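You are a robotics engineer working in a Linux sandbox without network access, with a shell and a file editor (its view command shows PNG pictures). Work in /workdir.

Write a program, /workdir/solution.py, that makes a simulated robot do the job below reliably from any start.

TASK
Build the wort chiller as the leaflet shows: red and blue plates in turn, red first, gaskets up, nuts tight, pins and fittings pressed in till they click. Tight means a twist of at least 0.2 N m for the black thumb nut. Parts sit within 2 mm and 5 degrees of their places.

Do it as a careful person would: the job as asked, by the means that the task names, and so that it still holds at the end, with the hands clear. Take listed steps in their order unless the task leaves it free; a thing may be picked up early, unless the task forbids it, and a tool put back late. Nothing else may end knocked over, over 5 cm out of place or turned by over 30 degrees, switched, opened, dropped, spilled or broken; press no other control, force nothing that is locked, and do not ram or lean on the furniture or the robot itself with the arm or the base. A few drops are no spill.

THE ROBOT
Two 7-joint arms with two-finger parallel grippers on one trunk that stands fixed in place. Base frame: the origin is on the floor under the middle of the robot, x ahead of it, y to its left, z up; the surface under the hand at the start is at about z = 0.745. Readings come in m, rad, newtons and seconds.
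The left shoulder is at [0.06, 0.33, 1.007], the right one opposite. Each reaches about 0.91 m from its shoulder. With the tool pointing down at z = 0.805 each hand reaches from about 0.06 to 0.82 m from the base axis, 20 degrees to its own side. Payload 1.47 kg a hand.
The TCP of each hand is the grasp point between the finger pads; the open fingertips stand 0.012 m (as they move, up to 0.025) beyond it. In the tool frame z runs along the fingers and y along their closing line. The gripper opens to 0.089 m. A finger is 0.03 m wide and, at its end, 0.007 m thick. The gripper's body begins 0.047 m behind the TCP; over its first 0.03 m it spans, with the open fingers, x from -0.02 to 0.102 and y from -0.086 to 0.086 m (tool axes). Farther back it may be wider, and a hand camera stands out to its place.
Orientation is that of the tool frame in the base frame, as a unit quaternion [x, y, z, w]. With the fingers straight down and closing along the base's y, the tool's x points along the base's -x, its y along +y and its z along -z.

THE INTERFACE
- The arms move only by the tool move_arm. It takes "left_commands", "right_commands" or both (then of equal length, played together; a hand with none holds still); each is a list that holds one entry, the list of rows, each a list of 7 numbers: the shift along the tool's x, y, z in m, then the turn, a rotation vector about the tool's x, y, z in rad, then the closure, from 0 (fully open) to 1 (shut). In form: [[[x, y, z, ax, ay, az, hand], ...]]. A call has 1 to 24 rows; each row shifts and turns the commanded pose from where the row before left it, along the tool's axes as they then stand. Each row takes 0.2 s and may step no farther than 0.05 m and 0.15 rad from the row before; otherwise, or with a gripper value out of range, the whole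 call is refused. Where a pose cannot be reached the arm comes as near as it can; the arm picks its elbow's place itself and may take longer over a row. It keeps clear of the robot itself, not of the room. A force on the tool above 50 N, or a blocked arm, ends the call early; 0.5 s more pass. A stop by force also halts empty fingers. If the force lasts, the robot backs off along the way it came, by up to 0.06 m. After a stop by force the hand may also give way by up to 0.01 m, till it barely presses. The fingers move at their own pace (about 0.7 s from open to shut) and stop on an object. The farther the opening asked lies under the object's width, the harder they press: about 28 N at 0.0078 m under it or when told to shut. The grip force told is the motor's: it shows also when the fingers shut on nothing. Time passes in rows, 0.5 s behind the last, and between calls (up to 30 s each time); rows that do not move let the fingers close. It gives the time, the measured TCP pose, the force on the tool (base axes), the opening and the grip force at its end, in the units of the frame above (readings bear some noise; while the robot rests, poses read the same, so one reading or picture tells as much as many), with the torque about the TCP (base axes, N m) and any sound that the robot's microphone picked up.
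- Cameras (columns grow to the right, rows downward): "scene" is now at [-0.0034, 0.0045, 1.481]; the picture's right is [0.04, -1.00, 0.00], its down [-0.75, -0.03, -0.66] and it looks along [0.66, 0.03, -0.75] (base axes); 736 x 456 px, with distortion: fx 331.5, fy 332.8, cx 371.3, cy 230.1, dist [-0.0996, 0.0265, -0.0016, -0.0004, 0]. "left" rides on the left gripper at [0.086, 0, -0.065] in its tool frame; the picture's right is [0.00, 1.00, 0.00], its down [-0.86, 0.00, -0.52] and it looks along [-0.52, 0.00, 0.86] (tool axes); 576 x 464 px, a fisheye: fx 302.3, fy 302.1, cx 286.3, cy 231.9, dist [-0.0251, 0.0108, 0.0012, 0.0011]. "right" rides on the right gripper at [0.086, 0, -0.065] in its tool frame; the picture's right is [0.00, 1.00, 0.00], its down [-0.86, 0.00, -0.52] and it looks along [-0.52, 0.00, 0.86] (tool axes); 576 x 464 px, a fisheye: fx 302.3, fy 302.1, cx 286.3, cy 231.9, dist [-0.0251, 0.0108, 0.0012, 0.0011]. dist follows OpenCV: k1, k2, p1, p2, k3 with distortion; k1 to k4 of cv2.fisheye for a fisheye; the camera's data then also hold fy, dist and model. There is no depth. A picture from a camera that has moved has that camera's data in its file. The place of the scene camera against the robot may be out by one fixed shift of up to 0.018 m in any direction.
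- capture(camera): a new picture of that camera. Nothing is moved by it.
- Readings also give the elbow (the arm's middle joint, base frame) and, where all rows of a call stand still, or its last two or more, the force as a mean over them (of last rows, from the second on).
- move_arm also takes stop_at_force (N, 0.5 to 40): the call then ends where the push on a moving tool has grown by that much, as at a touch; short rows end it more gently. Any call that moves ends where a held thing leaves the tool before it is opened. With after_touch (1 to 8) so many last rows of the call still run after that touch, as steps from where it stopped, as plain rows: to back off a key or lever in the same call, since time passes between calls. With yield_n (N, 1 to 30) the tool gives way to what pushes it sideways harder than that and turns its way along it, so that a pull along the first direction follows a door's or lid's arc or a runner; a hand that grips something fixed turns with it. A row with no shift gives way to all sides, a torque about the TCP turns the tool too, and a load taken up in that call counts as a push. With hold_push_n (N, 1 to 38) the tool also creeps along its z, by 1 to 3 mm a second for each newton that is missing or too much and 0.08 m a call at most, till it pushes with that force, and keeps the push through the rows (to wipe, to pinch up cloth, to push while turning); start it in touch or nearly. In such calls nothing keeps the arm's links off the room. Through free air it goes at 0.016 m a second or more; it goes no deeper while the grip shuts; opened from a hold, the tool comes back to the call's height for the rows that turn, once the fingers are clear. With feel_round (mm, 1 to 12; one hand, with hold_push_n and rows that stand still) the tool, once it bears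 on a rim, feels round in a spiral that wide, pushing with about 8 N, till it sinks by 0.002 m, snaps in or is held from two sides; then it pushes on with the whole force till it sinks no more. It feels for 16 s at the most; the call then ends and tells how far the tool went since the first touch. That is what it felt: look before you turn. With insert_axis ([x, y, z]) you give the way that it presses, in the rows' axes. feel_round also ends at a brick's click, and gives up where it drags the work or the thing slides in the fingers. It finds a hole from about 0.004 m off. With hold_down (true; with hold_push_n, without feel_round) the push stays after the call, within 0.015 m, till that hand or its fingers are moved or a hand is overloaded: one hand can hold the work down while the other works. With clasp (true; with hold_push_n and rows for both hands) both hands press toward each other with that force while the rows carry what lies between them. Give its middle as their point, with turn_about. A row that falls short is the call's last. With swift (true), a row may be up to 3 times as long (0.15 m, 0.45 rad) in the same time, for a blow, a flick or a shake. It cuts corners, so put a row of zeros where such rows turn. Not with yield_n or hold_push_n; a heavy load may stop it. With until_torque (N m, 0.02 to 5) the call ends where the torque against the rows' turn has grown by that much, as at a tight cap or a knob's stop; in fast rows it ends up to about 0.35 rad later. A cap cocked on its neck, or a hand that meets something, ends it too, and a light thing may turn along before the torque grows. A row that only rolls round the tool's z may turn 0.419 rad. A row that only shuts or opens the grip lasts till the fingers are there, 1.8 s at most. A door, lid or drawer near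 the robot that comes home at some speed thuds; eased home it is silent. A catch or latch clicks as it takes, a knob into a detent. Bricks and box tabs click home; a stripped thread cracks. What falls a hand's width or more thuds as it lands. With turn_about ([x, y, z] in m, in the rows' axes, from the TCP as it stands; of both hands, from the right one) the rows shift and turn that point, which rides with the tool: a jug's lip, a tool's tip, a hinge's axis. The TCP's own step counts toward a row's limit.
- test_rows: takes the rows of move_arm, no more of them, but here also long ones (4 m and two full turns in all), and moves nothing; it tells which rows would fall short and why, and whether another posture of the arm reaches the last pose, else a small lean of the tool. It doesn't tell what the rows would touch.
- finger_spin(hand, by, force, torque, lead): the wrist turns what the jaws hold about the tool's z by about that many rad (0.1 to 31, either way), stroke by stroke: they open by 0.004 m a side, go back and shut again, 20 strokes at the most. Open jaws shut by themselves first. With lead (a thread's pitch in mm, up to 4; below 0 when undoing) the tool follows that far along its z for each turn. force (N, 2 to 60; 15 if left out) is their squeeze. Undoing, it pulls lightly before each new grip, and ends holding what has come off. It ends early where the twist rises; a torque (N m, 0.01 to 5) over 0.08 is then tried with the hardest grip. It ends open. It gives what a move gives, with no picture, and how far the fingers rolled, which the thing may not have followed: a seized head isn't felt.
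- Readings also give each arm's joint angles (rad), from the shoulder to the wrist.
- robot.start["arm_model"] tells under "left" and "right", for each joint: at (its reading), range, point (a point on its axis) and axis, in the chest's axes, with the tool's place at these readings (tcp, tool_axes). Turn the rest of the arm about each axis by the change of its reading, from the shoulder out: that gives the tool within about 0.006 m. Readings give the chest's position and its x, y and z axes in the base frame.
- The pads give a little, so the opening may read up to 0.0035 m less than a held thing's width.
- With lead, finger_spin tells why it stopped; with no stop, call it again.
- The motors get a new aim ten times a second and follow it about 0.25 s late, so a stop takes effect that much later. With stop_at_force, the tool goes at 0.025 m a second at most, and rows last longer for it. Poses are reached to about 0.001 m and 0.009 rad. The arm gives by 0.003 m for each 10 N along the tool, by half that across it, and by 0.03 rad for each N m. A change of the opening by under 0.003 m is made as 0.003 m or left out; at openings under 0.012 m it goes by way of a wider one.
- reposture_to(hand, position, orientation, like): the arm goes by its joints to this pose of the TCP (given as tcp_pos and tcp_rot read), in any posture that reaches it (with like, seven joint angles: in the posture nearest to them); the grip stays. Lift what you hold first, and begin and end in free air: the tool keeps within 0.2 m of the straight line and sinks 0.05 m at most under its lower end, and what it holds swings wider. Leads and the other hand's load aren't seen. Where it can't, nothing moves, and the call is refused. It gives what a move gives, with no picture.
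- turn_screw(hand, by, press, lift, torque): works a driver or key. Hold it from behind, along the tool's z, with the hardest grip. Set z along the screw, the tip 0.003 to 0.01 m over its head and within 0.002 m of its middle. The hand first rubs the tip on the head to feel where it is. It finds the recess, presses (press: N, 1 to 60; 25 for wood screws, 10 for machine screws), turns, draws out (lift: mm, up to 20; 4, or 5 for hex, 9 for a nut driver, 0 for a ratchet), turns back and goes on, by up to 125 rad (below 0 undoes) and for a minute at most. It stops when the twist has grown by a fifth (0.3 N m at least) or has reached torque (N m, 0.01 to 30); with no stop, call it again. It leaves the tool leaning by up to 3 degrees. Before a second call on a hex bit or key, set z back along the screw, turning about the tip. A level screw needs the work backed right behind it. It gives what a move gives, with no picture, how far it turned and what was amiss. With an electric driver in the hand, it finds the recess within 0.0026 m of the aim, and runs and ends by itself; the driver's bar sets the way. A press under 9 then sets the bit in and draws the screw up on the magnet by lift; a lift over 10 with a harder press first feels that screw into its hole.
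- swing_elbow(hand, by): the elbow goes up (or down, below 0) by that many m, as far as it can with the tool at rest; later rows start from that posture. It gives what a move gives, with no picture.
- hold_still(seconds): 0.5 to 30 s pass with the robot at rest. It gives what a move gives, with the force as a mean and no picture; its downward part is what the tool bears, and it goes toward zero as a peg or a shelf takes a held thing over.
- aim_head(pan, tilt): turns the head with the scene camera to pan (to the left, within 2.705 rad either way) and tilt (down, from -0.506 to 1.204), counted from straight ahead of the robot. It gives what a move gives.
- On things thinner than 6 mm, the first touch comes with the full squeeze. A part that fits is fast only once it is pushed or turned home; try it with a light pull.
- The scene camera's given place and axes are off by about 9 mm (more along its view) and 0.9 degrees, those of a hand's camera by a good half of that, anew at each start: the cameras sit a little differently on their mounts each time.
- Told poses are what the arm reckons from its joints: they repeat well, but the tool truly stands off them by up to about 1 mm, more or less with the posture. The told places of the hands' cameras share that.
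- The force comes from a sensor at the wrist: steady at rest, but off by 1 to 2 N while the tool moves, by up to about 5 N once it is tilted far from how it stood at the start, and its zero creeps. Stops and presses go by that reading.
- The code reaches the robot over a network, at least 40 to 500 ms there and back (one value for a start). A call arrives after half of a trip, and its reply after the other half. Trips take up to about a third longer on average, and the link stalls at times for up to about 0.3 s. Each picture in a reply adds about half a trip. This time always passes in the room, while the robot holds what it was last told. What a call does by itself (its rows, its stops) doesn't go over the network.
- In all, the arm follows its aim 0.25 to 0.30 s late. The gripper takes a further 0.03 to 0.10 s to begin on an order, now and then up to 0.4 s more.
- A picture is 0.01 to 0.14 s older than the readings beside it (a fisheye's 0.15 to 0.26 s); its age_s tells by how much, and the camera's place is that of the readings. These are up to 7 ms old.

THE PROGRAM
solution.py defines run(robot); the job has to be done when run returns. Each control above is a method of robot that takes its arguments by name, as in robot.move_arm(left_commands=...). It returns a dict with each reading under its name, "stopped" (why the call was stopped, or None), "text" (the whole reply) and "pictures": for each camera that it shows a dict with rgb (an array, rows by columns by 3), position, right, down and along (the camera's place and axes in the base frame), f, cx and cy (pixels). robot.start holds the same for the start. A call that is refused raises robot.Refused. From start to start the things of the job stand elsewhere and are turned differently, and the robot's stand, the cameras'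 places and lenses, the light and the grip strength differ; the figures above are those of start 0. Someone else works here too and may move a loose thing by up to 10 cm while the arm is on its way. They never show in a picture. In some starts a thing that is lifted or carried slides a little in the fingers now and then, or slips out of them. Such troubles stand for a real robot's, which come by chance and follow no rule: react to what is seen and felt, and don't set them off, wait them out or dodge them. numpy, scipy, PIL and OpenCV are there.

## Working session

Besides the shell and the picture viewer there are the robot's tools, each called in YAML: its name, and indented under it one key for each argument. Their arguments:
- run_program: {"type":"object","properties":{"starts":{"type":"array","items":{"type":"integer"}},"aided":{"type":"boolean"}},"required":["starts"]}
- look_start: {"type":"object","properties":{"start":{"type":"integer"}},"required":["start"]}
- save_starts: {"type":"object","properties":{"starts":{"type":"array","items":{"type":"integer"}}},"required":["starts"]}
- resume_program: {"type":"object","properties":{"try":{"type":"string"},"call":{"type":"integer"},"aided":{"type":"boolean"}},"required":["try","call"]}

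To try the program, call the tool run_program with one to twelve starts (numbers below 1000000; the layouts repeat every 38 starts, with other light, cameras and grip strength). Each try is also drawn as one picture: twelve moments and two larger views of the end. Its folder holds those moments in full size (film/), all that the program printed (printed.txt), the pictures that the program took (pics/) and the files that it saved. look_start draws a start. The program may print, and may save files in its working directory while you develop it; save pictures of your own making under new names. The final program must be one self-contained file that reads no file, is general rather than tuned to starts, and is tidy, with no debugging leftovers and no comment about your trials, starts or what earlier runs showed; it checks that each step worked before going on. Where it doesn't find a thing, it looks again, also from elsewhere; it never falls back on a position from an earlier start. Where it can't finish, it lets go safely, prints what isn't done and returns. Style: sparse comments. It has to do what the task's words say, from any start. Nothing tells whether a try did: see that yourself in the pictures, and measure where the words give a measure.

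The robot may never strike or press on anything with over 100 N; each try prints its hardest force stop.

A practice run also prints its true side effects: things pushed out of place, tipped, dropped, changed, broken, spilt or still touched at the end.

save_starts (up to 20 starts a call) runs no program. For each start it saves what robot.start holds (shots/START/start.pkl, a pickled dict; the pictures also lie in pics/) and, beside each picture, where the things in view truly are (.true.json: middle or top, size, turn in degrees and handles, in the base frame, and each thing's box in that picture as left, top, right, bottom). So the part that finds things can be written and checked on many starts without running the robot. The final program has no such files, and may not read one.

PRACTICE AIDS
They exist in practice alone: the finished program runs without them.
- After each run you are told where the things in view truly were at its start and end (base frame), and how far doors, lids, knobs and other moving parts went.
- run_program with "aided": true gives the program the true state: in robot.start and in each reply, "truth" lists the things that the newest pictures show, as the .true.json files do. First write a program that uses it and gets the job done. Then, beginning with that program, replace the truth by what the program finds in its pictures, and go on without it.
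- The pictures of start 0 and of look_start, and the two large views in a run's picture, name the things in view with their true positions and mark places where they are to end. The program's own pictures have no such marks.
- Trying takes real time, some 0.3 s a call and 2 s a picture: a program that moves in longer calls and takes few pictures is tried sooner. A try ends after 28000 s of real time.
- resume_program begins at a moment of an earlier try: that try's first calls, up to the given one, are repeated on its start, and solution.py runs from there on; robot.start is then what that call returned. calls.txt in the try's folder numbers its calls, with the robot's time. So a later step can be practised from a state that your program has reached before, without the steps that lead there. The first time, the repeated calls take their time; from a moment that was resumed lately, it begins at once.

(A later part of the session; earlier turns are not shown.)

```bash
cd /workdir/dev; ls -la; cat build.sh; wc -l p*.py y*.py dry.py
```

```text
total 40404
drwxr-xr-x 3 agent agent     4096 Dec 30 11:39 .
drwxr-xr-x 8 agent agent     4096 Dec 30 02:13 ..
-rw-r--r-- 1 agent agent 40929036 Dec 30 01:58 S4.pkl
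-rw-r--r-- 1 agent agent     2569 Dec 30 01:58 ba.py
-rwxr-xr-x 1 agent agent      346 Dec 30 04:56 build.sh
-rw-r--r-- 1 agent agent     2623 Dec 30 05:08 cal14.pkl
-rw-r--r-- 1 agent agent     3872 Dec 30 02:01 calib_test.py
-rw-r--r-- 1 agent agent     2429 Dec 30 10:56 drops.py
-rw-r--r-- 1 agent agent     2309 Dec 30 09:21 dry.py
-rw-r--r-- 1 agent agent     4608 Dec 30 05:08 dv.py
-rw-r--r-- 1 agent agent     7117 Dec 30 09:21 e1.py
-rw-r--r-- 1 agent agent     1204 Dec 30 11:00 e2.py
-rw-r--r-- 1 agent agent      452 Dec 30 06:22 ed.py
-rw-r--r-- 1 agent agent     1496 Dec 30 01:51 exp1.py
-rw-r--r-- 1 agent agent     2943 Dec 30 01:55 exp2.py
-rw-r--r-- 1 agent agent     3213 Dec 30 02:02 exp3.py
-rw-r--r-- 1 agent agent     1349 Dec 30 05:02 fake.py
-rw-r--r-- 1 agent agent    11839 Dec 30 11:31 fit38.pkl
-rw-r--r-- 1 agent agent     2715 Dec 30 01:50 lib0.py
-rw-r--r-- 1 agent agent     3851 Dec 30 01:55 lib1.py
-rw-r--r-- 1 agent agent     1792 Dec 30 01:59 mont.py
-rw-r--r-- 1 agent agent      457 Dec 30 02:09 mount0.pkl
drwxr-xr-x 2 agent agent     4096 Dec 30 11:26 old6
-rw-r--r-- 1 agent agent     1971 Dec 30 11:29 p1_geom.py
-rw-r--r-- 1 agent agent     8551 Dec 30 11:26 p2_model.py
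-rw-r--r-- 1 agent agent    12565 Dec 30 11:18 p3_vision.py
-rw-r--r-- 1 agent agent     4935 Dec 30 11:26 p3b_search.py
-rw-r--r-- 1 agent agent     6167 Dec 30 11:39 p3c_hunt.py
-rw-r--r-- 1 agent agent     7827 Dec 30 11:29 p4_motion.py
-rw-r--r-- 1 agent agent     5243 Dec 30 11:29 p5_bench.py
-rw-r--r-- 1 agent agent     9651 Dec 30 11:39 p6_stock.py
-rw-r--r-- 1 agent agent    15106 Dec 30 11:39 p7_hands.py
-rw-r--r-- 1 agent agent    16393 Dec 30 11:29 p8_job.py
-rw-r--r-- 1 agent agent      434 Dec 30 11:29 p9_run.py
-rw-r--r-- 1 agent agent      458 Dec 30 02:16 sh.py
-rw-r--r-- 1 agent agent      736 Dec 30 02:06 t1.py
-rw-r--r-- 1 agent agent     1627 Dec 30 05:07 t10.py
-rw-r--r-- 1 agent agent      767 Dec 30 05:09 t11.py
-rw-r--r-- 1 agent agent     2853 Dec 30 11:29 t12.py
-rw-r--r-- 1 agent agent     1238 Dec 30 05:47 t13.py
-rw-r--r-- 1 agent agent      574 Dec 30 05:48 t14.py
-rw-r--r-- 1 agent agent      719 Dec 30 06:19 t15.py
-rw-r--r-- 1 agent agent      325 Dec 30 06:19 t16.py
-rw-r--r-- 1 agent agent     1437 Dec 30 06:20 t17.py
-rw-r--r-- 1 agent agent      822 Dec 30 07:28 t18.py
-rw-r--r-- 1 agent agent      571 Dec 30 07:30 t19.py
-rw-r--r-- 1 agent agent     2531 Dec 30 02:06 t2.py
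-rw-r--r-- 1 agent agent     1307 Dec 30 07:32 t20.py
-rw-r--r-- 1 agent agent     1044 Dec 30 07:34 t21.py
-rw-r--r-- 1 agent agent      613 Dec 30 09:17 t22.py
-rw-r--r-- 1 agent agent      671 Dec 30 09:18 t23.py
-rw-r--r-- 1 agent agent      628 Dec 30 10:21 t24.py
-rw-r--r-- 1 agent agent     1078 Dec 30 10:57 t25.py
-rw-r--r-- 1 agent agent     1592 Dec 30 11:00 t26.py
-rw-r--r-- 1 agent agent      190 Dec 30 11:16 t27.py
-rw-r--r-- 1 agent agent     1249 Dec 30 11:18 t28.py
-rw-r--r-- 1 agent agent     1316 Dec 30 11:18 t29.py
-rw-r--r-- 1 agent agent     1289 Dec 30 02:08 t3.py
-rw-r--r-- 1 agent agent      955 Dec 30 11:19 t30.py
-rw-r--r-- 1 agent agent      684 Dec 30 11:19 t31.py
-rw-r--r-- 1 agent agent      864 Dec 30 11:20 t32.py
-rw-r--r-- 1 agent agent     1031 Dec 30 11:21 t33.py
-rw-r--r-- 1 agent agent     2579 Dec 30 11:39 t34.py
-rw-r--r-- 1 agent agent     1408 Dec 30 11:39 t35.py
-rw-r--r-- 1 agent agent      577 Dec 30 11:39 t36.py
-rw-r--r-- 1 agent agent     3516 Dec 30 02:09 t4.py
-rw-r--r-- 1 agent agent      398 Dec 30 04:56 t5.py
-rw-r--r-- 1 agent agent      866 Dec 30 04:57 t6.py
-rw-r--r-- 1 agent agent      565 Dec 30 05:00 t7.py
-rw-r--r-- 1 agent agent     1328 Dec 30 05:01 t8.py
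-rw-r--r-- 1 agent agent      396 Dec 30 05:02 t9.py
-rw-r--r-- 1 agent agent     6359 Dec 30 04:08 x0.py
-rw-r--r-- 1 agent agent     2333 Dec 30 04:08 x10.py
-rw-r--r-- 1 agent agent     2001 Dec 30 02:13 x4.py
-rw-r--r-- 1 agent agent     2980 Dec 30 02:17 x5.py
-rw-r--r-- 1 agent agent     3249 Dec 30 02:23 x6.py
-rw-r--r-- 1 agent agent     2827 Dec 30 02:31 x7.py
-rw-r--r-- 1 agent agent      524 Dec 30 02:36 x8.py
-rw-r--r-- 1 agent agent      805 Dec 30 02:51 x9.py
-rw-r--r-- 1 agent agent     1520 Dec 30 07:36 y0.py
-rw-r--r-- 1 agent agent      391 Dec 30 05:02 y1.py
-rw-r--r-- 1 agent agent     3834 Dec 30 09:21 y2.py
-rw-r--r-- 1 agent agent      369 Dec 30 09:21 y3.py
-rw-r--r-- 1 agent agent      560 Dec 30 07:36 y4.py
-rw-r--r-- 1 agent agent     2450 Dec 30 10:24 y5.py
#!/bin/bash
# build.sh [extra files]: solution.py = p*_*.py (+ extras)
cd /workdir/dev
python - "$@" <<'PY'
import glob,sys
fs=sorted(glob.glob('p[0-9]*.py'))+sys.argv[1:]
open('/workdir/solution.py','w').write('\n\n\n'.join(open(f).read().strip('\n') for f in fs)+'\n')
PY
python -m py_compile /workdir/solution.py && wc -l /workdir/solution.py
    83 p1_geom.py
   195 p2_model.py
   243 p3_vision.py
    99 p3b_search.py
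   116 p3c_hunt.py
   176 p4_motion.py
   113 p5_bench.py
   177 p6_stock.py
   277 p7_hands.py
   325 p8_job.py
    12 p9_run.py
    27 y0.py
     7 y1.py
    64 y2.py
     8 y3.py
    17 y4.py
    33 y5.py
    34 dry.py
  2006 total
```

```bash
cd /workdir/dev; cat p1_geom.py p2_model.py p3_vision.py
```

```text
"""Builds the wort chiller: guide pins, eight plates, cover, four nuts, four fittings, thermometer."""
from contextlib import suppress
from copy import copy
from functools import cache, partial
from itertools import product

import cv2
import numpy as np
from scipy.ndimage import gaussian_filter, map_coordinates
from scipy.spatial.transform import Rotation

MM = 0.001
PI = np.pi
UP = np.array([0., 0., 1.])


def wrap(a, period=2 * PI):
    return (a + period / 2) % period - period / 2


def norm(v):
    return np.linalg.norm(v, axis=-1)


def unit(v):
    return v / (norm(v)[..., None] + 1e-12)


def exp_rot(v):
    return cv2.Rodrigues(np.asarray(v, float))[0]


def log_rot(R):
    return Rotation.from_matrix(R).as_rotvec()


class Pose:
    def __init__(self, p=(0, 0, 0), R=None):
        self.p = np.array(p, float)
        self.R = np.eye(3) if R is None else np.array(R, float)

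    def __matmul__(self, other):
        R = self.R @ other.R
        return Pose(self(other.p), 1.5 * R - 0.5 * R @ R.T @ R)  # keeps the axes square

    def __call__(self, points):
        return np.asarray(points, float) @ self.R.T + self.p

    def inv(self):
        return Pose(-self.R.T @ self.p, self.R.T)

    def shifted(self, d):
        return Pose(self.p + d, self.R)

    def raised(self, dz):
        return self.shifted(UP * dz)

    @property
    def yaw(self):
        return np.arctan2(self.R[1, 0] - self.R[0, 1], self.R[0, 0] + self.R[1, 1])

    @property
    def tilt(self):
        return np.arccos(np.clip(self.R[2, 2], -1, 1))


def flat(x, y, z, yaw=0.):
    return Pose((x, y, z), exp_rot(UP * yaw))


def upright(pose):
    return flat(*pose.p, pose.yaw)


def heading(tool):
    return np.arctan2(tool.R[0, 1], -tool.R[1, 1])


def pointing(azimuth, lean=0.):
    """Tool axes: fingers down, the camera toward azimuth, the fingertips leaning the same way."""
    return exp_rot(UP * azimuth) @ exp_rot([0, -lean, 0]) @ np.diag([1., -1., -1.])


# ---------------------------------------------------------------- the parts, as boxes and cylinders

NONE, STEEL, CHROME, HOLE, WOOD, WHITE, BLACK, BRASS, RED, BLUE, HAND = range(11)

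PIN_X, STUD_X, STUD_Y, PORT_X, PORT_Y = 65 * MM, 83 * MM, 34 * MM, 42 * MM, 13.5 * MM
BASE_H, STUD_TOP, PLATE_H, RACK_H, COVER_H, BOSS_TOP = 24 * MM, 89 * MM, 4.5 * MM, 15 * MM, 8 * MM, 34 * MM
PIN_L, NUT_H, FITTING_H, HOLDER_H, HOLDER_PITCH = 56 * MM, 16 * MM, 21 * MM, 24 * MM, 55 * MM
FULL_GAP, TABLE_Z = 0.0889, 0.745
CORNERS = [(1, 1), (-1, -1), (1, -1), (-1, 1)]
ROUND = ('pin', 'nut', 'red fitting', 'blue fitting', 'thermometer')


class Solid:
    """An upright box or cylinder, given in mm; traced solids lend their edges to the fits."""

    def __init__(self, material, x, y, z0, z1, half_x, half_y=None, traced=True):
        self.material, self.traced, self.round = material, traced, half_y is None
        self.centre = np.array([x, y, (z0 + z1) / 2]) * MM
        self.half = np.array([half_x, half_x if self.round else half_y, (z1 - z0) / 2]) * MM

    def hit(self, origin, rays):
        o = origin - self.centre
        rays = np.where(np.abs(rays) < 1e-9, 1e-9, rays)
        a, b = (-self.half - o) / rays, (self.half - o) / rays
        near, far = np.minimum(a, b).max(1), np.maximum(a, b).min(1)
        if self.round:
            aa, bb = (rays[:, :2] ** 2).sum(1), rays[:, :2] @ o[:2]
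            disc = bb ** 2 - aa * (o[:2] @ o[:2] - self.half[0] ** 2)
            root = np.sqrt(np.maximum(disc, 0))
            near = np.where(disc > 0, np.maximum(near, (-bb - root) / aa), np.inf)
            far = np.minimum(far, (-bb + root) / aa)
        return np.where((near < far) & (near > 0), near, np.inf)

    def edges(self, eye, step):
        points, tangents = [], []

        def line(middle, axis):
            n = int(2 * self.half[axis] / step)
            s = (np.arange(n) - (n - 1) / 2) * step
            points.append(middle + np.outer(s, np.eye(3)[axis]))
            tangents.append(np.tile(np.eye(3)[axis], (n, 1)))

        r, h = self.half[0], self.half[2]
        if self.round:
            a = np.linspace(0, 2 * PI, 4 * max(6, int(PI * r / step / 2)), endpoint=False)
            for z in (h, -h) if h > 0.3 * MM else (h,):
                points.append(np.c_[r * np.cos(a), r * np.sin(a), np.full(len(a), z)])
                tangents.append(np.c_[-np.sin(a), np.cos(a), 0 * a])
            e = eye - self.centre
            if norm(e[:2]) > r:
                for a in np.arctan2(e[1], e[0]) + np.arccos(r / norm(e[:2])) * np.array([1, -1]):
                    line(r * np.array([np.cos(a), np.sin(a), 0]), 2)
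        else:
            for axis in range(3):
                for signs in CORNERS:
                    line(self.half * np.insert(signs, axis, 0), axis)
        return np.vstack(points) + self.centre, np.vstack(tangents)

    def distance(self, points):
        d = np.abs(points - self.centre) - self.half
        if self.round:
            d = np.c_[norm((points - self.centre)[:, :2]) - self.half[0], d[:, 2]]
        return norm(np.maximum(d, 0)) + np.minimum(d.max(1), 0)


def hole(x, y, z, radius, traced=True):
    return Solid(HOLE, x, y, z - 0.05, z + 0.05, radius, traced=traced)


def plate_shape(colour):
    s = 1 if colour == BLUE else -1
    shape = [Solid(STEEL, 0, 0, 0, 3.4, 75, 26, traced=False)]
    for k in (1, -1):
        shape += [Solid(colour, 0, 23.85 * k, 3.4, 4, 74.7, 1.95), Solid(colour, 73.3 * k, 0, 3.4, 4, 1.5, 22.5),
                  Solid(colour, 54.8 * k, 0, 3.4, 4, 1.9, 22.5), Solid(colour, 42 * k, 13.5 * k * s, 3.4, 4, 7.4),
                  hole(42 * k, 13.5 * k * s, 4, 5.5, traced=False)]
    return shape


def base_shape():
    return ([Solid(STEEL, 0, 0, 0, 24, 100, 50), hole(65, 0, 24, 4.25), hole(-65, 0, 24, 4.25)]
            + [Solid(WHITE, 83 * i, 34 * j, 24, 88, 3) for i, j in CORNERS])


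def cover_shape():
    shape = [Solid(STEEL, 0, 0, 0, 8, 100, 50), Solid(STEEL, 0, 0, 8, 34, 11), hole(0, 0, 34, 4),
             hole(65, 0, 8, 5.1), hole(-65, 0, 8, 5.1)]
    for i, j in CORNERS:
        shape += [hole(83 * i, 34 * j, 8, 4.2), Solid(RED if i == j else BLUE, 42 * i, 13.5 * j, 8, 8.3, 11.2),
                  Solid(HAND, 42 * i, 13.5 * j, 8, 20, 5.6, traced=False)]
    return shape


def fitting_shape(colour):
    return [Solid(colour, 0, 0, 0, 20, 8.7), Solid(CHROME, 0, 0, 20, 34.5, 3.9), hole(0, 0, 34.5, 2), hole(0, 0, 0, 5.2)]


SHAPES = {
    'red plate': plate_shape(RED), 'blue plate': plate_shape(BLUE), 'base': base_shape(), 'cover': cover_shape(),
    'red fitting': fitting_shape(RED), 'blue fitting': fitting_shape(BLUE),
    'pin': [Solid(BRASS, 0, 0, 1.3, 54.7, 3.65), Solid(BRASS, 0, 0, 0.2, 55.8, 2.9)],
    'nut': [Solid(BLACK, 0, 0, 5, 16, 11.8), Solid(BLACK, 0, 0, 0, 5, 8), hole(0, 0, 16, 3.1)],
    'thermometer': [Solid(STEEL, 0, 0, 0, 10.2, 15.5), Solid(WHITE, 0, 0, 10.2, 10.4, 15), Solid(STEEL, 0, 0, -22, 0, 2)],
    'holder': [Solid(WOOD, 0, 0, 0, 24, 75, 22), Solid(WHITE, 55, 0, 24, 24.1, 15, traced=False)],
    'rest': [Solid(WOOD, 0, 0, -15, -11, 55, 43)] + [Solid(WOOD, 30 * k, 0, -15, 0, 3.7, 43) for k in (1, -1)],
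    'table': [Solid(WHITE, 0, 0, -25, 0, 300, 520)],
}


def fingertip(gap):
    """How far the fingertips stand beyond the TCP at this opening."""
    return np.sqrt(0.055 ** 2 - (gap / 2 - 0.009) ** 2) - 0.030


def hand_shape(gap):
    y, z = gap / 2 / MM, fingertip(gap) / MM
    shape = [Solid(HAND, 0, 0, -90, -46, 25, 90, traced=False)]
    for k in (1, -1):
        shape += [Solid(HAND, 0, k * (y + 4), z - 45, z + 1, 16.5, 5, traced=False),
                  Solid(HAND, 0, k * (y + 20), z - 70, z - 30, 20, 20, traced=False)]
    return shape


def finger_shape(gap):
    y, z = gap / 2 / MM, fingertip(gap) / MM
    shape = []
    for k in (1, -1):
        shape += [Solid(BLACK, 0, k * (y + 4.45), z - 36, z - 3, 16, 2.45),
                  Solid(BLACK, 0, k * (y + 4.45), z - 36, z - 1.7, 15, 2.45),
                  Solid(BLACK, 0, k * (y + 0.65), z - 36, z - 2.2, 13.6, 1),
                  Solid(HAND, 0, k * (y + 20), z - 70, z - 30, 22, 21, traced=False),
                  Solid(HAND, 0, k * (y + 10), z - 40, z - 9, 9, 3, traced=False)]
    return shape


def hand_envelope(gap):
    y, z = gap / 2 / MM, fingertip(gap) / MM
    shape = [Solid(HAND, 83, 0, -110, -47, 19, 19), Solid(HAND, 0, 0, -130, -75, 40, 55)]
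    for k in (1, -1):
        shape += [Solid(HAND, 0, k * (y + 3.5), z - 36, z, 16, 3.5), Solid(HAND, 0, k * (y + 10), z - 40, z - 9, 8, 3),
                  Solid(HAND, 0, k * (y + 16), z - 46, z - 32, 18, 10), Solid(HAND, 0, k * (y + 17), z - 58, z - 46, 20, 17),
                  Solid(HAND, 0, k * (y + 21), z - 90, z - 58, 20, 21)]
    return shape


def skin(shape, step):
    """Points on the faces of the solids' boxes."""
    points = []
    for solid in shape:
        g = np.stack(np.meshgrid(*(np.linspace(-1, 1, int(2 * h / step) + 2) for h in solid.half)), -1).reshape(-1, 3)
        points.append(g[np.abs(g).max(1) == 1] * solid.half + solid.centre)
    return np.vstack(points)


@cache
def hand_points(millimetres, step=6 * MM):
    return skin(hand_envelope(millimetres * MM), step)


class Part:
    def __init__(self, kind, pose, shape=None):
        self.kind, self.pose, self.shape = kind, pose, shape or SHAPES[kind]
        self.radius = max(norm(np.abs(s.centre) + s.half) for s in self.shape)
        self.top = max(s.centre[2] + s.half[2] for s in self.shape)
        self.level, self.stray = pose.p[2], False

    @property
    def middle(self):
        return self.pose(self.shape[0].centre)

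    @property
    def tilted(self):
        return self.pose.tilt > 0.05

    def outline(self):
        return self.pose(np.vstack([s.edges(UP, 3 * MM)[0] for s in self.shape]))

    def distance(self, points):
        local = self.pose.inv()(points)
        return np.min([s.distance(local) for s in self.shape], axis=0)


def cast(eye, rays, parts):
    """Depth and material of what each ray meets first."""
    depth, material = np.full(len(rays), np.inf), np.zeros(len(rays), int)
    for part in parts:
        origin, local = part.pose.inv()(eye), rays @ part.pose.R
        close = np.flatnonzero(origin @ origin - (local @ origin) ** 2 < part.radius ** 2)
        for solid in part.shape if len(close) else ():
            t = solid.hit(origin, local[close])
            first = t < depth[close]
            depth[close[first]], material[close[first]] = t[first], solid.material
    return depth, material


# ---------------------------------------------------------------- pictures and edge fits

TINTS = {RED: (0.8, -1.4, 0.6), BLUE: (-0.9, 0., 0.9), BRASS: (0.25, 0.65, -1.3), WOOD: (0.9, 0., -0.9),
         BLACK: (-0.33, -0.34, -0.33)}
NOMINAL_MOUNT = Pose((0.0863, 0, -0.0648), exp_rot([0, -0.5439, 0]) @ exp_rot(UP * PI / 2))


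def sample(image, uv):
    flat_uv = uv.reshape(-1, 2).astype(np.float32)
    grid = np.pad(flat_uv, ((0, 512 - len(flat_uv) % 512), (0, 0))).reshape(-1, 512, 2)
    values = cv2.remap(image, grid, None, cv2.INTER_LINEAR, borderMode=cv2.BORDER_REPLICATE)
    return values.reshape(-1, *image.shape[2:])[:len(flat_uv)].reshape(*uv.shape[:-1], *image.shape[2:])


def told_pose(data):
    u, _, vt = np.linalg.svd(np.array([data['right'], data['down'], data['along']]).T)
    return Pose(data['position'], u @ vt)


class View:
    """A picture with its camera, which sits at mount on tool (the scene camera: on the base frame)."""

    def __init__(self, data, tool=None, mount=None, gap=None):
        self.data, self.tool, self.mount, self.gap = data, tool or Pose(), mount or told_pose(data), gap
        self.focal = np.array([data['f'], data.get('fy', data['f'])])
        self.middle = np.array([data['cx'], data['cy']])
        self.dist, self.fisheye = np.array(data['dist'], float), data['model'] == 'fisheye'
        rgb = np.asarray(data['rgb'], np.float32)
        self.size = np.array(rgb.shape[1::-1])
        pixels = rgb[::4, ::4].reshape(-1, 3)
        top, low = pixels.max(1), pixels.min(1)
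        pale = pixels[(low > 0.6 * top) & (top < 250) & (top >= min(np.percentile(top, 55), 150))]
        white = np.median(pale, axis=0) if len(pale) > 50 else np.ones(3)
        self.rgb = cv2.GaussianBlur(rgb * (white.mean() / white).astype(np.float32), (0, 0), 0.6)
        self.bright = np.percentile(pixels.mean(1), 85)

    @property
    def pose(self):
        return self.tool @ self.mount

    def pixels(self, q):
        """Pixels of points given in the camera's frame."""
        d = self.dist
        if self.fisheye:
            r = norm(q[..., :2]) + 1e-12
            t = np.arctan2(r, q[..., 2])
            t2 = t * t
            xy = q[..., :2] * (t * (1 + t2 * (d[0] + t2 * (d[1] + t2 * (d[2] + t2 * d[3])))) / r)[..., None]
        else:
            z = np.maximum(q[..., 2], 1e-3)
            a, b = q[..., 0] / z, q[..., 1] / z
            r2 = np.minimum(a * a + b * b, 3)
            k = 1 + r2 * (d[0] + r2 * (d[1] + r2 * d[4]))
            xy = np.stack([a * k + 2 * d[2] * a * b + d[3] * (r2 + 2 * a * a),
                           b * k + d[2] * (r2 + 2 * b * b) + 2 * d[3] * a * b], -1)
        return xy * self.focal + self.middle

    def project(self, points):
        return self.pixels(self.pose.inv()(points))

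    def inside(self, uv, border=6):
        ok = ((uv > border) & (uv < self.size - 1 - border)).all(-1)
        return ok & (norm(uv - self.middle) < 1.03 * self.focal[0] - border) if self.fisheye else ok

    def shows(self, points, others=(), border=15):
        """Which of the points are in the picture and not hidden."""
        rays = np.atleast_2d(points) - self.pose.p
        depth = cast(self.pose.p, unit(rays), self.hand() + list(others))[0]
        return self.inside(self.project(np.atleast_2d(points)), border) & (depth > norm(rays))

    def hand(self):
        return [Part('hand', self.tool, hand_shape(self.gap))] if self.gap is not None else []

    def overhead(self, points, masked=()):
        """Colours at a grid of points, and which of them the picture shows past the hand and the masked parts."""
        free = np.ones(self.rgb.shape[:2], np.float32)
        for part in self.hand() + list(masked):
            for solid in part.shape:
                outline = self.project(part.pose(solid.edges(part.pose.inv()(self.pose.p), 8 * MM)[0]))
                cv2.fillConvexPoly(free, cv2.convexHull(outline.astype(np.int32)), 0)
        uv = self.project(points)
        shown = self.inside(uv) * sample(cv2.erode(free, np.ones((5, 5))), uv)
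        return sample(self.rgb, uv), cv2.erode(shown, np.ones((3, 3)))


class Trace:
    """Points on a part's outline that a view should show, each with the contrast to expect."""

    def __init__(self, view, part, others, spacing=3.5):
        self.view, self.part = view, part
        eye = view.pose.p
        step = max(spacing * norm(part.pose.p - eye) / view.focal[0], 0.8 * MM)
        pieces = [s.edges(part.pose.inv()(eye), step) for s in part.shape if s.traced]
        local, tangent = (np.vstack(x) for x in zip(*pieces))
        own = np.concatenate([[s.material] * len(x[0]) for s, x in zip([s for s in part.shape if s.traced], pieces)])
        points, tangent = part.pose(local), tangent @ part.pose.R.T
        across = np.cross(tangent, unit(points - eye))
        keep = view.inside(view.project(points)) & (norm(across) > 0.25)
        local, own, points, tangent, across = local[keep], own[keep], points[keep], tangent[keep], unit(across[keep])
        scene = [part] + [o for o in others if o is not part] + (view.hand() if part.kind != 'fingers' else [])
        (da, ma), (db, mb) = (cast(eye, unit(points + s * across - eye), scene) for s in (0.1 * MM, -0.1 * MM))
        reach = norm(points - eye)
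        keep = (np.minimum(da, db) > reach - 4 * MM) & (ma != HAND) & (mb != HAND) & ((ma == own) | (mb == own))
        with np.errstate(invalid='ignore'):
            keep &= (ma != mb) | ((own == STEEL) & (np.abs(da - db) > 4 * MM))
        self.local, points, own, ma, mb = local[keep], points[keep], own[keep], ma[keep], mb[keep]
        uv = view.project(points)
        along = unit(view.project(points + 1e-4 * tangent[keep]) - uv)
        self.normal = along[:, ::-1] * [1, -1]
        self.normal *= np.sign(((view.project(points + 1e-4 * across[keep]) - uv) * self.normal).sum(1))[:, None]
        self.normal *= np.where(ma == own, 1, -1)[:, None]
        self.tint = np.array([TINTS.get(m, (0, 0, 0)) for m in own], float).reshape(-1, 3)
        other = np.where(ma == own, mb, ma)
        self.tint[(own == HOLE) & (other == BLACK)] = TINTS[BLACK]
        for colour in (RED, BLUE):
            self.tint[np.isin(own, (STEEL, CHROME)) & (other == colour)] = -np.array(TINTS[colour])
        self.material = own

    def __len__(self):
        return len(self.local)

    def contrast(self, inner, outer):
        """How well colours on the two sides of the points agree with the edge expected there."""
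        d = inner - outer
        tinted = (d * self.tint).sum(-1)
        return np.where(self.tint.any(1), tinted, 0.58 * norm(d)) / (0.5 * (inner + outer).mean(-1) + 20)

    def measure(self, reach):
        """Finds the edge within reach (px) of each point; gives its pixel and a weight."""
        uv = self.view.project(self.part.pose(self.local))
        s = np.arange(-reach - 1.5, reach + 1.6, 0.5)
        grid = uv + s[:, None, None] * self.normal
        along = self.normal[:, ::-1] * [1, -1]
        colour = sum(sample(self.view.rgb, grid + k * along) for k in (-1, 0, 1)) / 3
        score = self.contrast(colour[4:], colour[:-4])
        slope = score * (0.5 * (colour[4:] + colour[:-4]).mean(-1) + 20)
        s = s[2:-2]
        peak = (slope[1:-1] >= slope[2:]) & (slope[1:-1] > slope[:-2])
        rank = np.where(peak, np.sqrt(np.maximum(score[1:-1], 0)), 0) * np.exp(-(s[1:-1, None] / reach) ** 2)
        i, n = rank.argmax(0) + 1, np.arange(len(self))
        a, b, c = slope[i - 1, n], slope[i, n], slope[i + 1, n]
        offset = s[i] + 0.25 * np.clip((a - c) / np.minimum(a - 2 * b + c, -1e-6), -1, 1)
        self.found = uv + offset[:, None] * self.normal
        self.weight = np.where(rank.max(0) > 0, np.clip((score[i, n] - 0.025) / 0.1, 0, 1), 0)

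    def residual(self):
        """Distances to the found edges (px), and how they change as the points move in the base frame."""
        camera = self.view.pose
        q = camera.inv()(self.part.pose(self.local))
        r = ((self.view.pixels(q + 1e-6 * np.eye(4, 3, -1)[:, None]) - self.found) * self.normal).sum(-1)
        return r[0], (r[1:] - r[0]).T / 1e-6 @ camera.R.T

    def agreement(self):
        self.measure(2.5)
        return (self.weight > 0.25) & (np.abs(self.residual()[0]) < 1.2)


class Freedom:
    """Six unknowns with a prior (mm, degrees) that move the named poses about a frame."""

    def __init__(self, frame, sigma, targets):
        self.frame, self.x = frame, np.zeros(6)
        self.sigma = np.maximum(np.r_[np.array(sigma[:3]) * MM, np.radians(sigma[3:])], 1e-7)
        self.targets = [(thing, name, getattr(thing, name)) for thing, name in targets]

    def apply(self):
        change = self.frame @ Pose(self.x[:3], exp_rot(self.x[3:])) @ self.frame.inv()
        for thing, name, first in self.targets:
            setattr(thing, name, change @ first)

    def jacobian(self, trace, gradient):
        for thing, name, _ in self.targets:
            if thing is trace.part or thing is trace.view and (name == 'mount' or trace.part.kind != 'fingers'):
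                frame = trace.view.tool @ self.frame if name == 'mount' else self.frame
                g = gradient @ frame.R * (1 if name == 'pose' else -1)
                return np.c_[g, np.cross(frame.inv()(trace.part.pose(trace.local)) - self.x[:3], g)]
        return None


def refine(pairs, others, freedoms, reaches=(4, 2.5, 2.5)):
    """Moves the freedoms till the outlines of the (view, part) pairs lie on the pictures' edges."""
    sigma = np.concatenate([f.sigma for f in freedoms])
    traces = []
    for reach in reaches:
        traces = [t for t in (Trace(view, part, others) for view, part in pairs) if len(t) > 5]
        for t in traces:
            t.measure(reach)
        for _ in range(3):
            x = np.concatenate([f.x for f in freedoms])
            H, g = np.diag(sigma ** -2), x / sigma ** 2
            for t in traces:
                r, gradient = t.residual()
                blocks = [(k, f.jacobian(t, gradient)) for k, f in enumerate(freedoms)]
                index = np.concatenate([6 * k + np.arange(6) for k, J in blocks if J is not None])
                J = np.hstack([J for _, J in blocks if J is not None])
                w = 0.5 * t.weight / (1 + (r / (0.25 * reach)) ** 2)
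                H[np.ix_(index, index)] += J.T @ (J * w[:, None])
                g[index] += J.T @ (w * r)
            for f, d in zip(freedoms, np.linalg.solve(H, g).reshape(-1, 6)):
                f.x = f.x - d
                f.apply()
    return traces


def quality(traces):
    """The share of outline points that lie on an edge."""
    good = np.concatenate([t.agreement() for t in traces] + [[]])
    return good.mean() if len(good) > 12 else 0.


def fit(views, parts, others, sigma, reaches=(7, 4, 2.5), frame=None):
    """Moves the parts as one body onto the pictures; gives the share of their outline that agrees."""
    freedom = Freedom(frame or parts[0].pose, sigma, [(p, 'pose') for p in parts])
    return quality(refine([(v, p) for v in views for p in parts], others, [freedom], reaches))


def mount_by_fingers(views):
    """A first guess of where a hand camera sits on its tool."""
    fingers = [(v, Part('fingers', v.tool, finger_shape(v.gap))) for v in views]
    best = (-1, NOMINAL_MOUNT)
    for shift in sorted(product((0, 7, -7), repeat=3), key=np.linalg.norm):
        first = NOMINAL_MOUNT.shifted(np.array(shift) * MM)
        for view in views:
            view.mount = first
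        freedom = Freedom(first, [5, 5, 5, .2, .2, .2], [(v, 'mount') for v in views])
        best = max(best, (quality(refine(fingers, [], [freedom], (20, 10, 5, 3))), views[0].mount), key=lambda b: b[0])
        if best[0] > 0.7:
            break
    for view in views:
        view.mount = best[1]


def mount_by_plates(views, plates):
    """Where the camera sits, from the fingers and from plates seen from several sides."""
    fingers = [(v, Part('fingers', v.tool, finger_shape(v.gap))) for v in views]
    freedoms = [Freedom(views[0].mount, [5, 5, 5, .5, .5, .5], [(v, 'mount') for v in views])]
    freedoms += [Freedom(p.pose, [15, 15, 1, .1, .1, 5], [(p, 'pose')]) for p in plates]
    freedoms += [Freedom(v.tool, [.3, .3, .3, .08, .08, .08], [(v, 'tool')]) for v in views]
    for reach in (8, 5, 3, 2.5):
        for view, part in fingers:
            part.pose = view.tool
        traces = refine(fingers + list(product(views, plates)), plates, freedoms, [reach])
    return quality([t for t in traces if t.part in plates])
```

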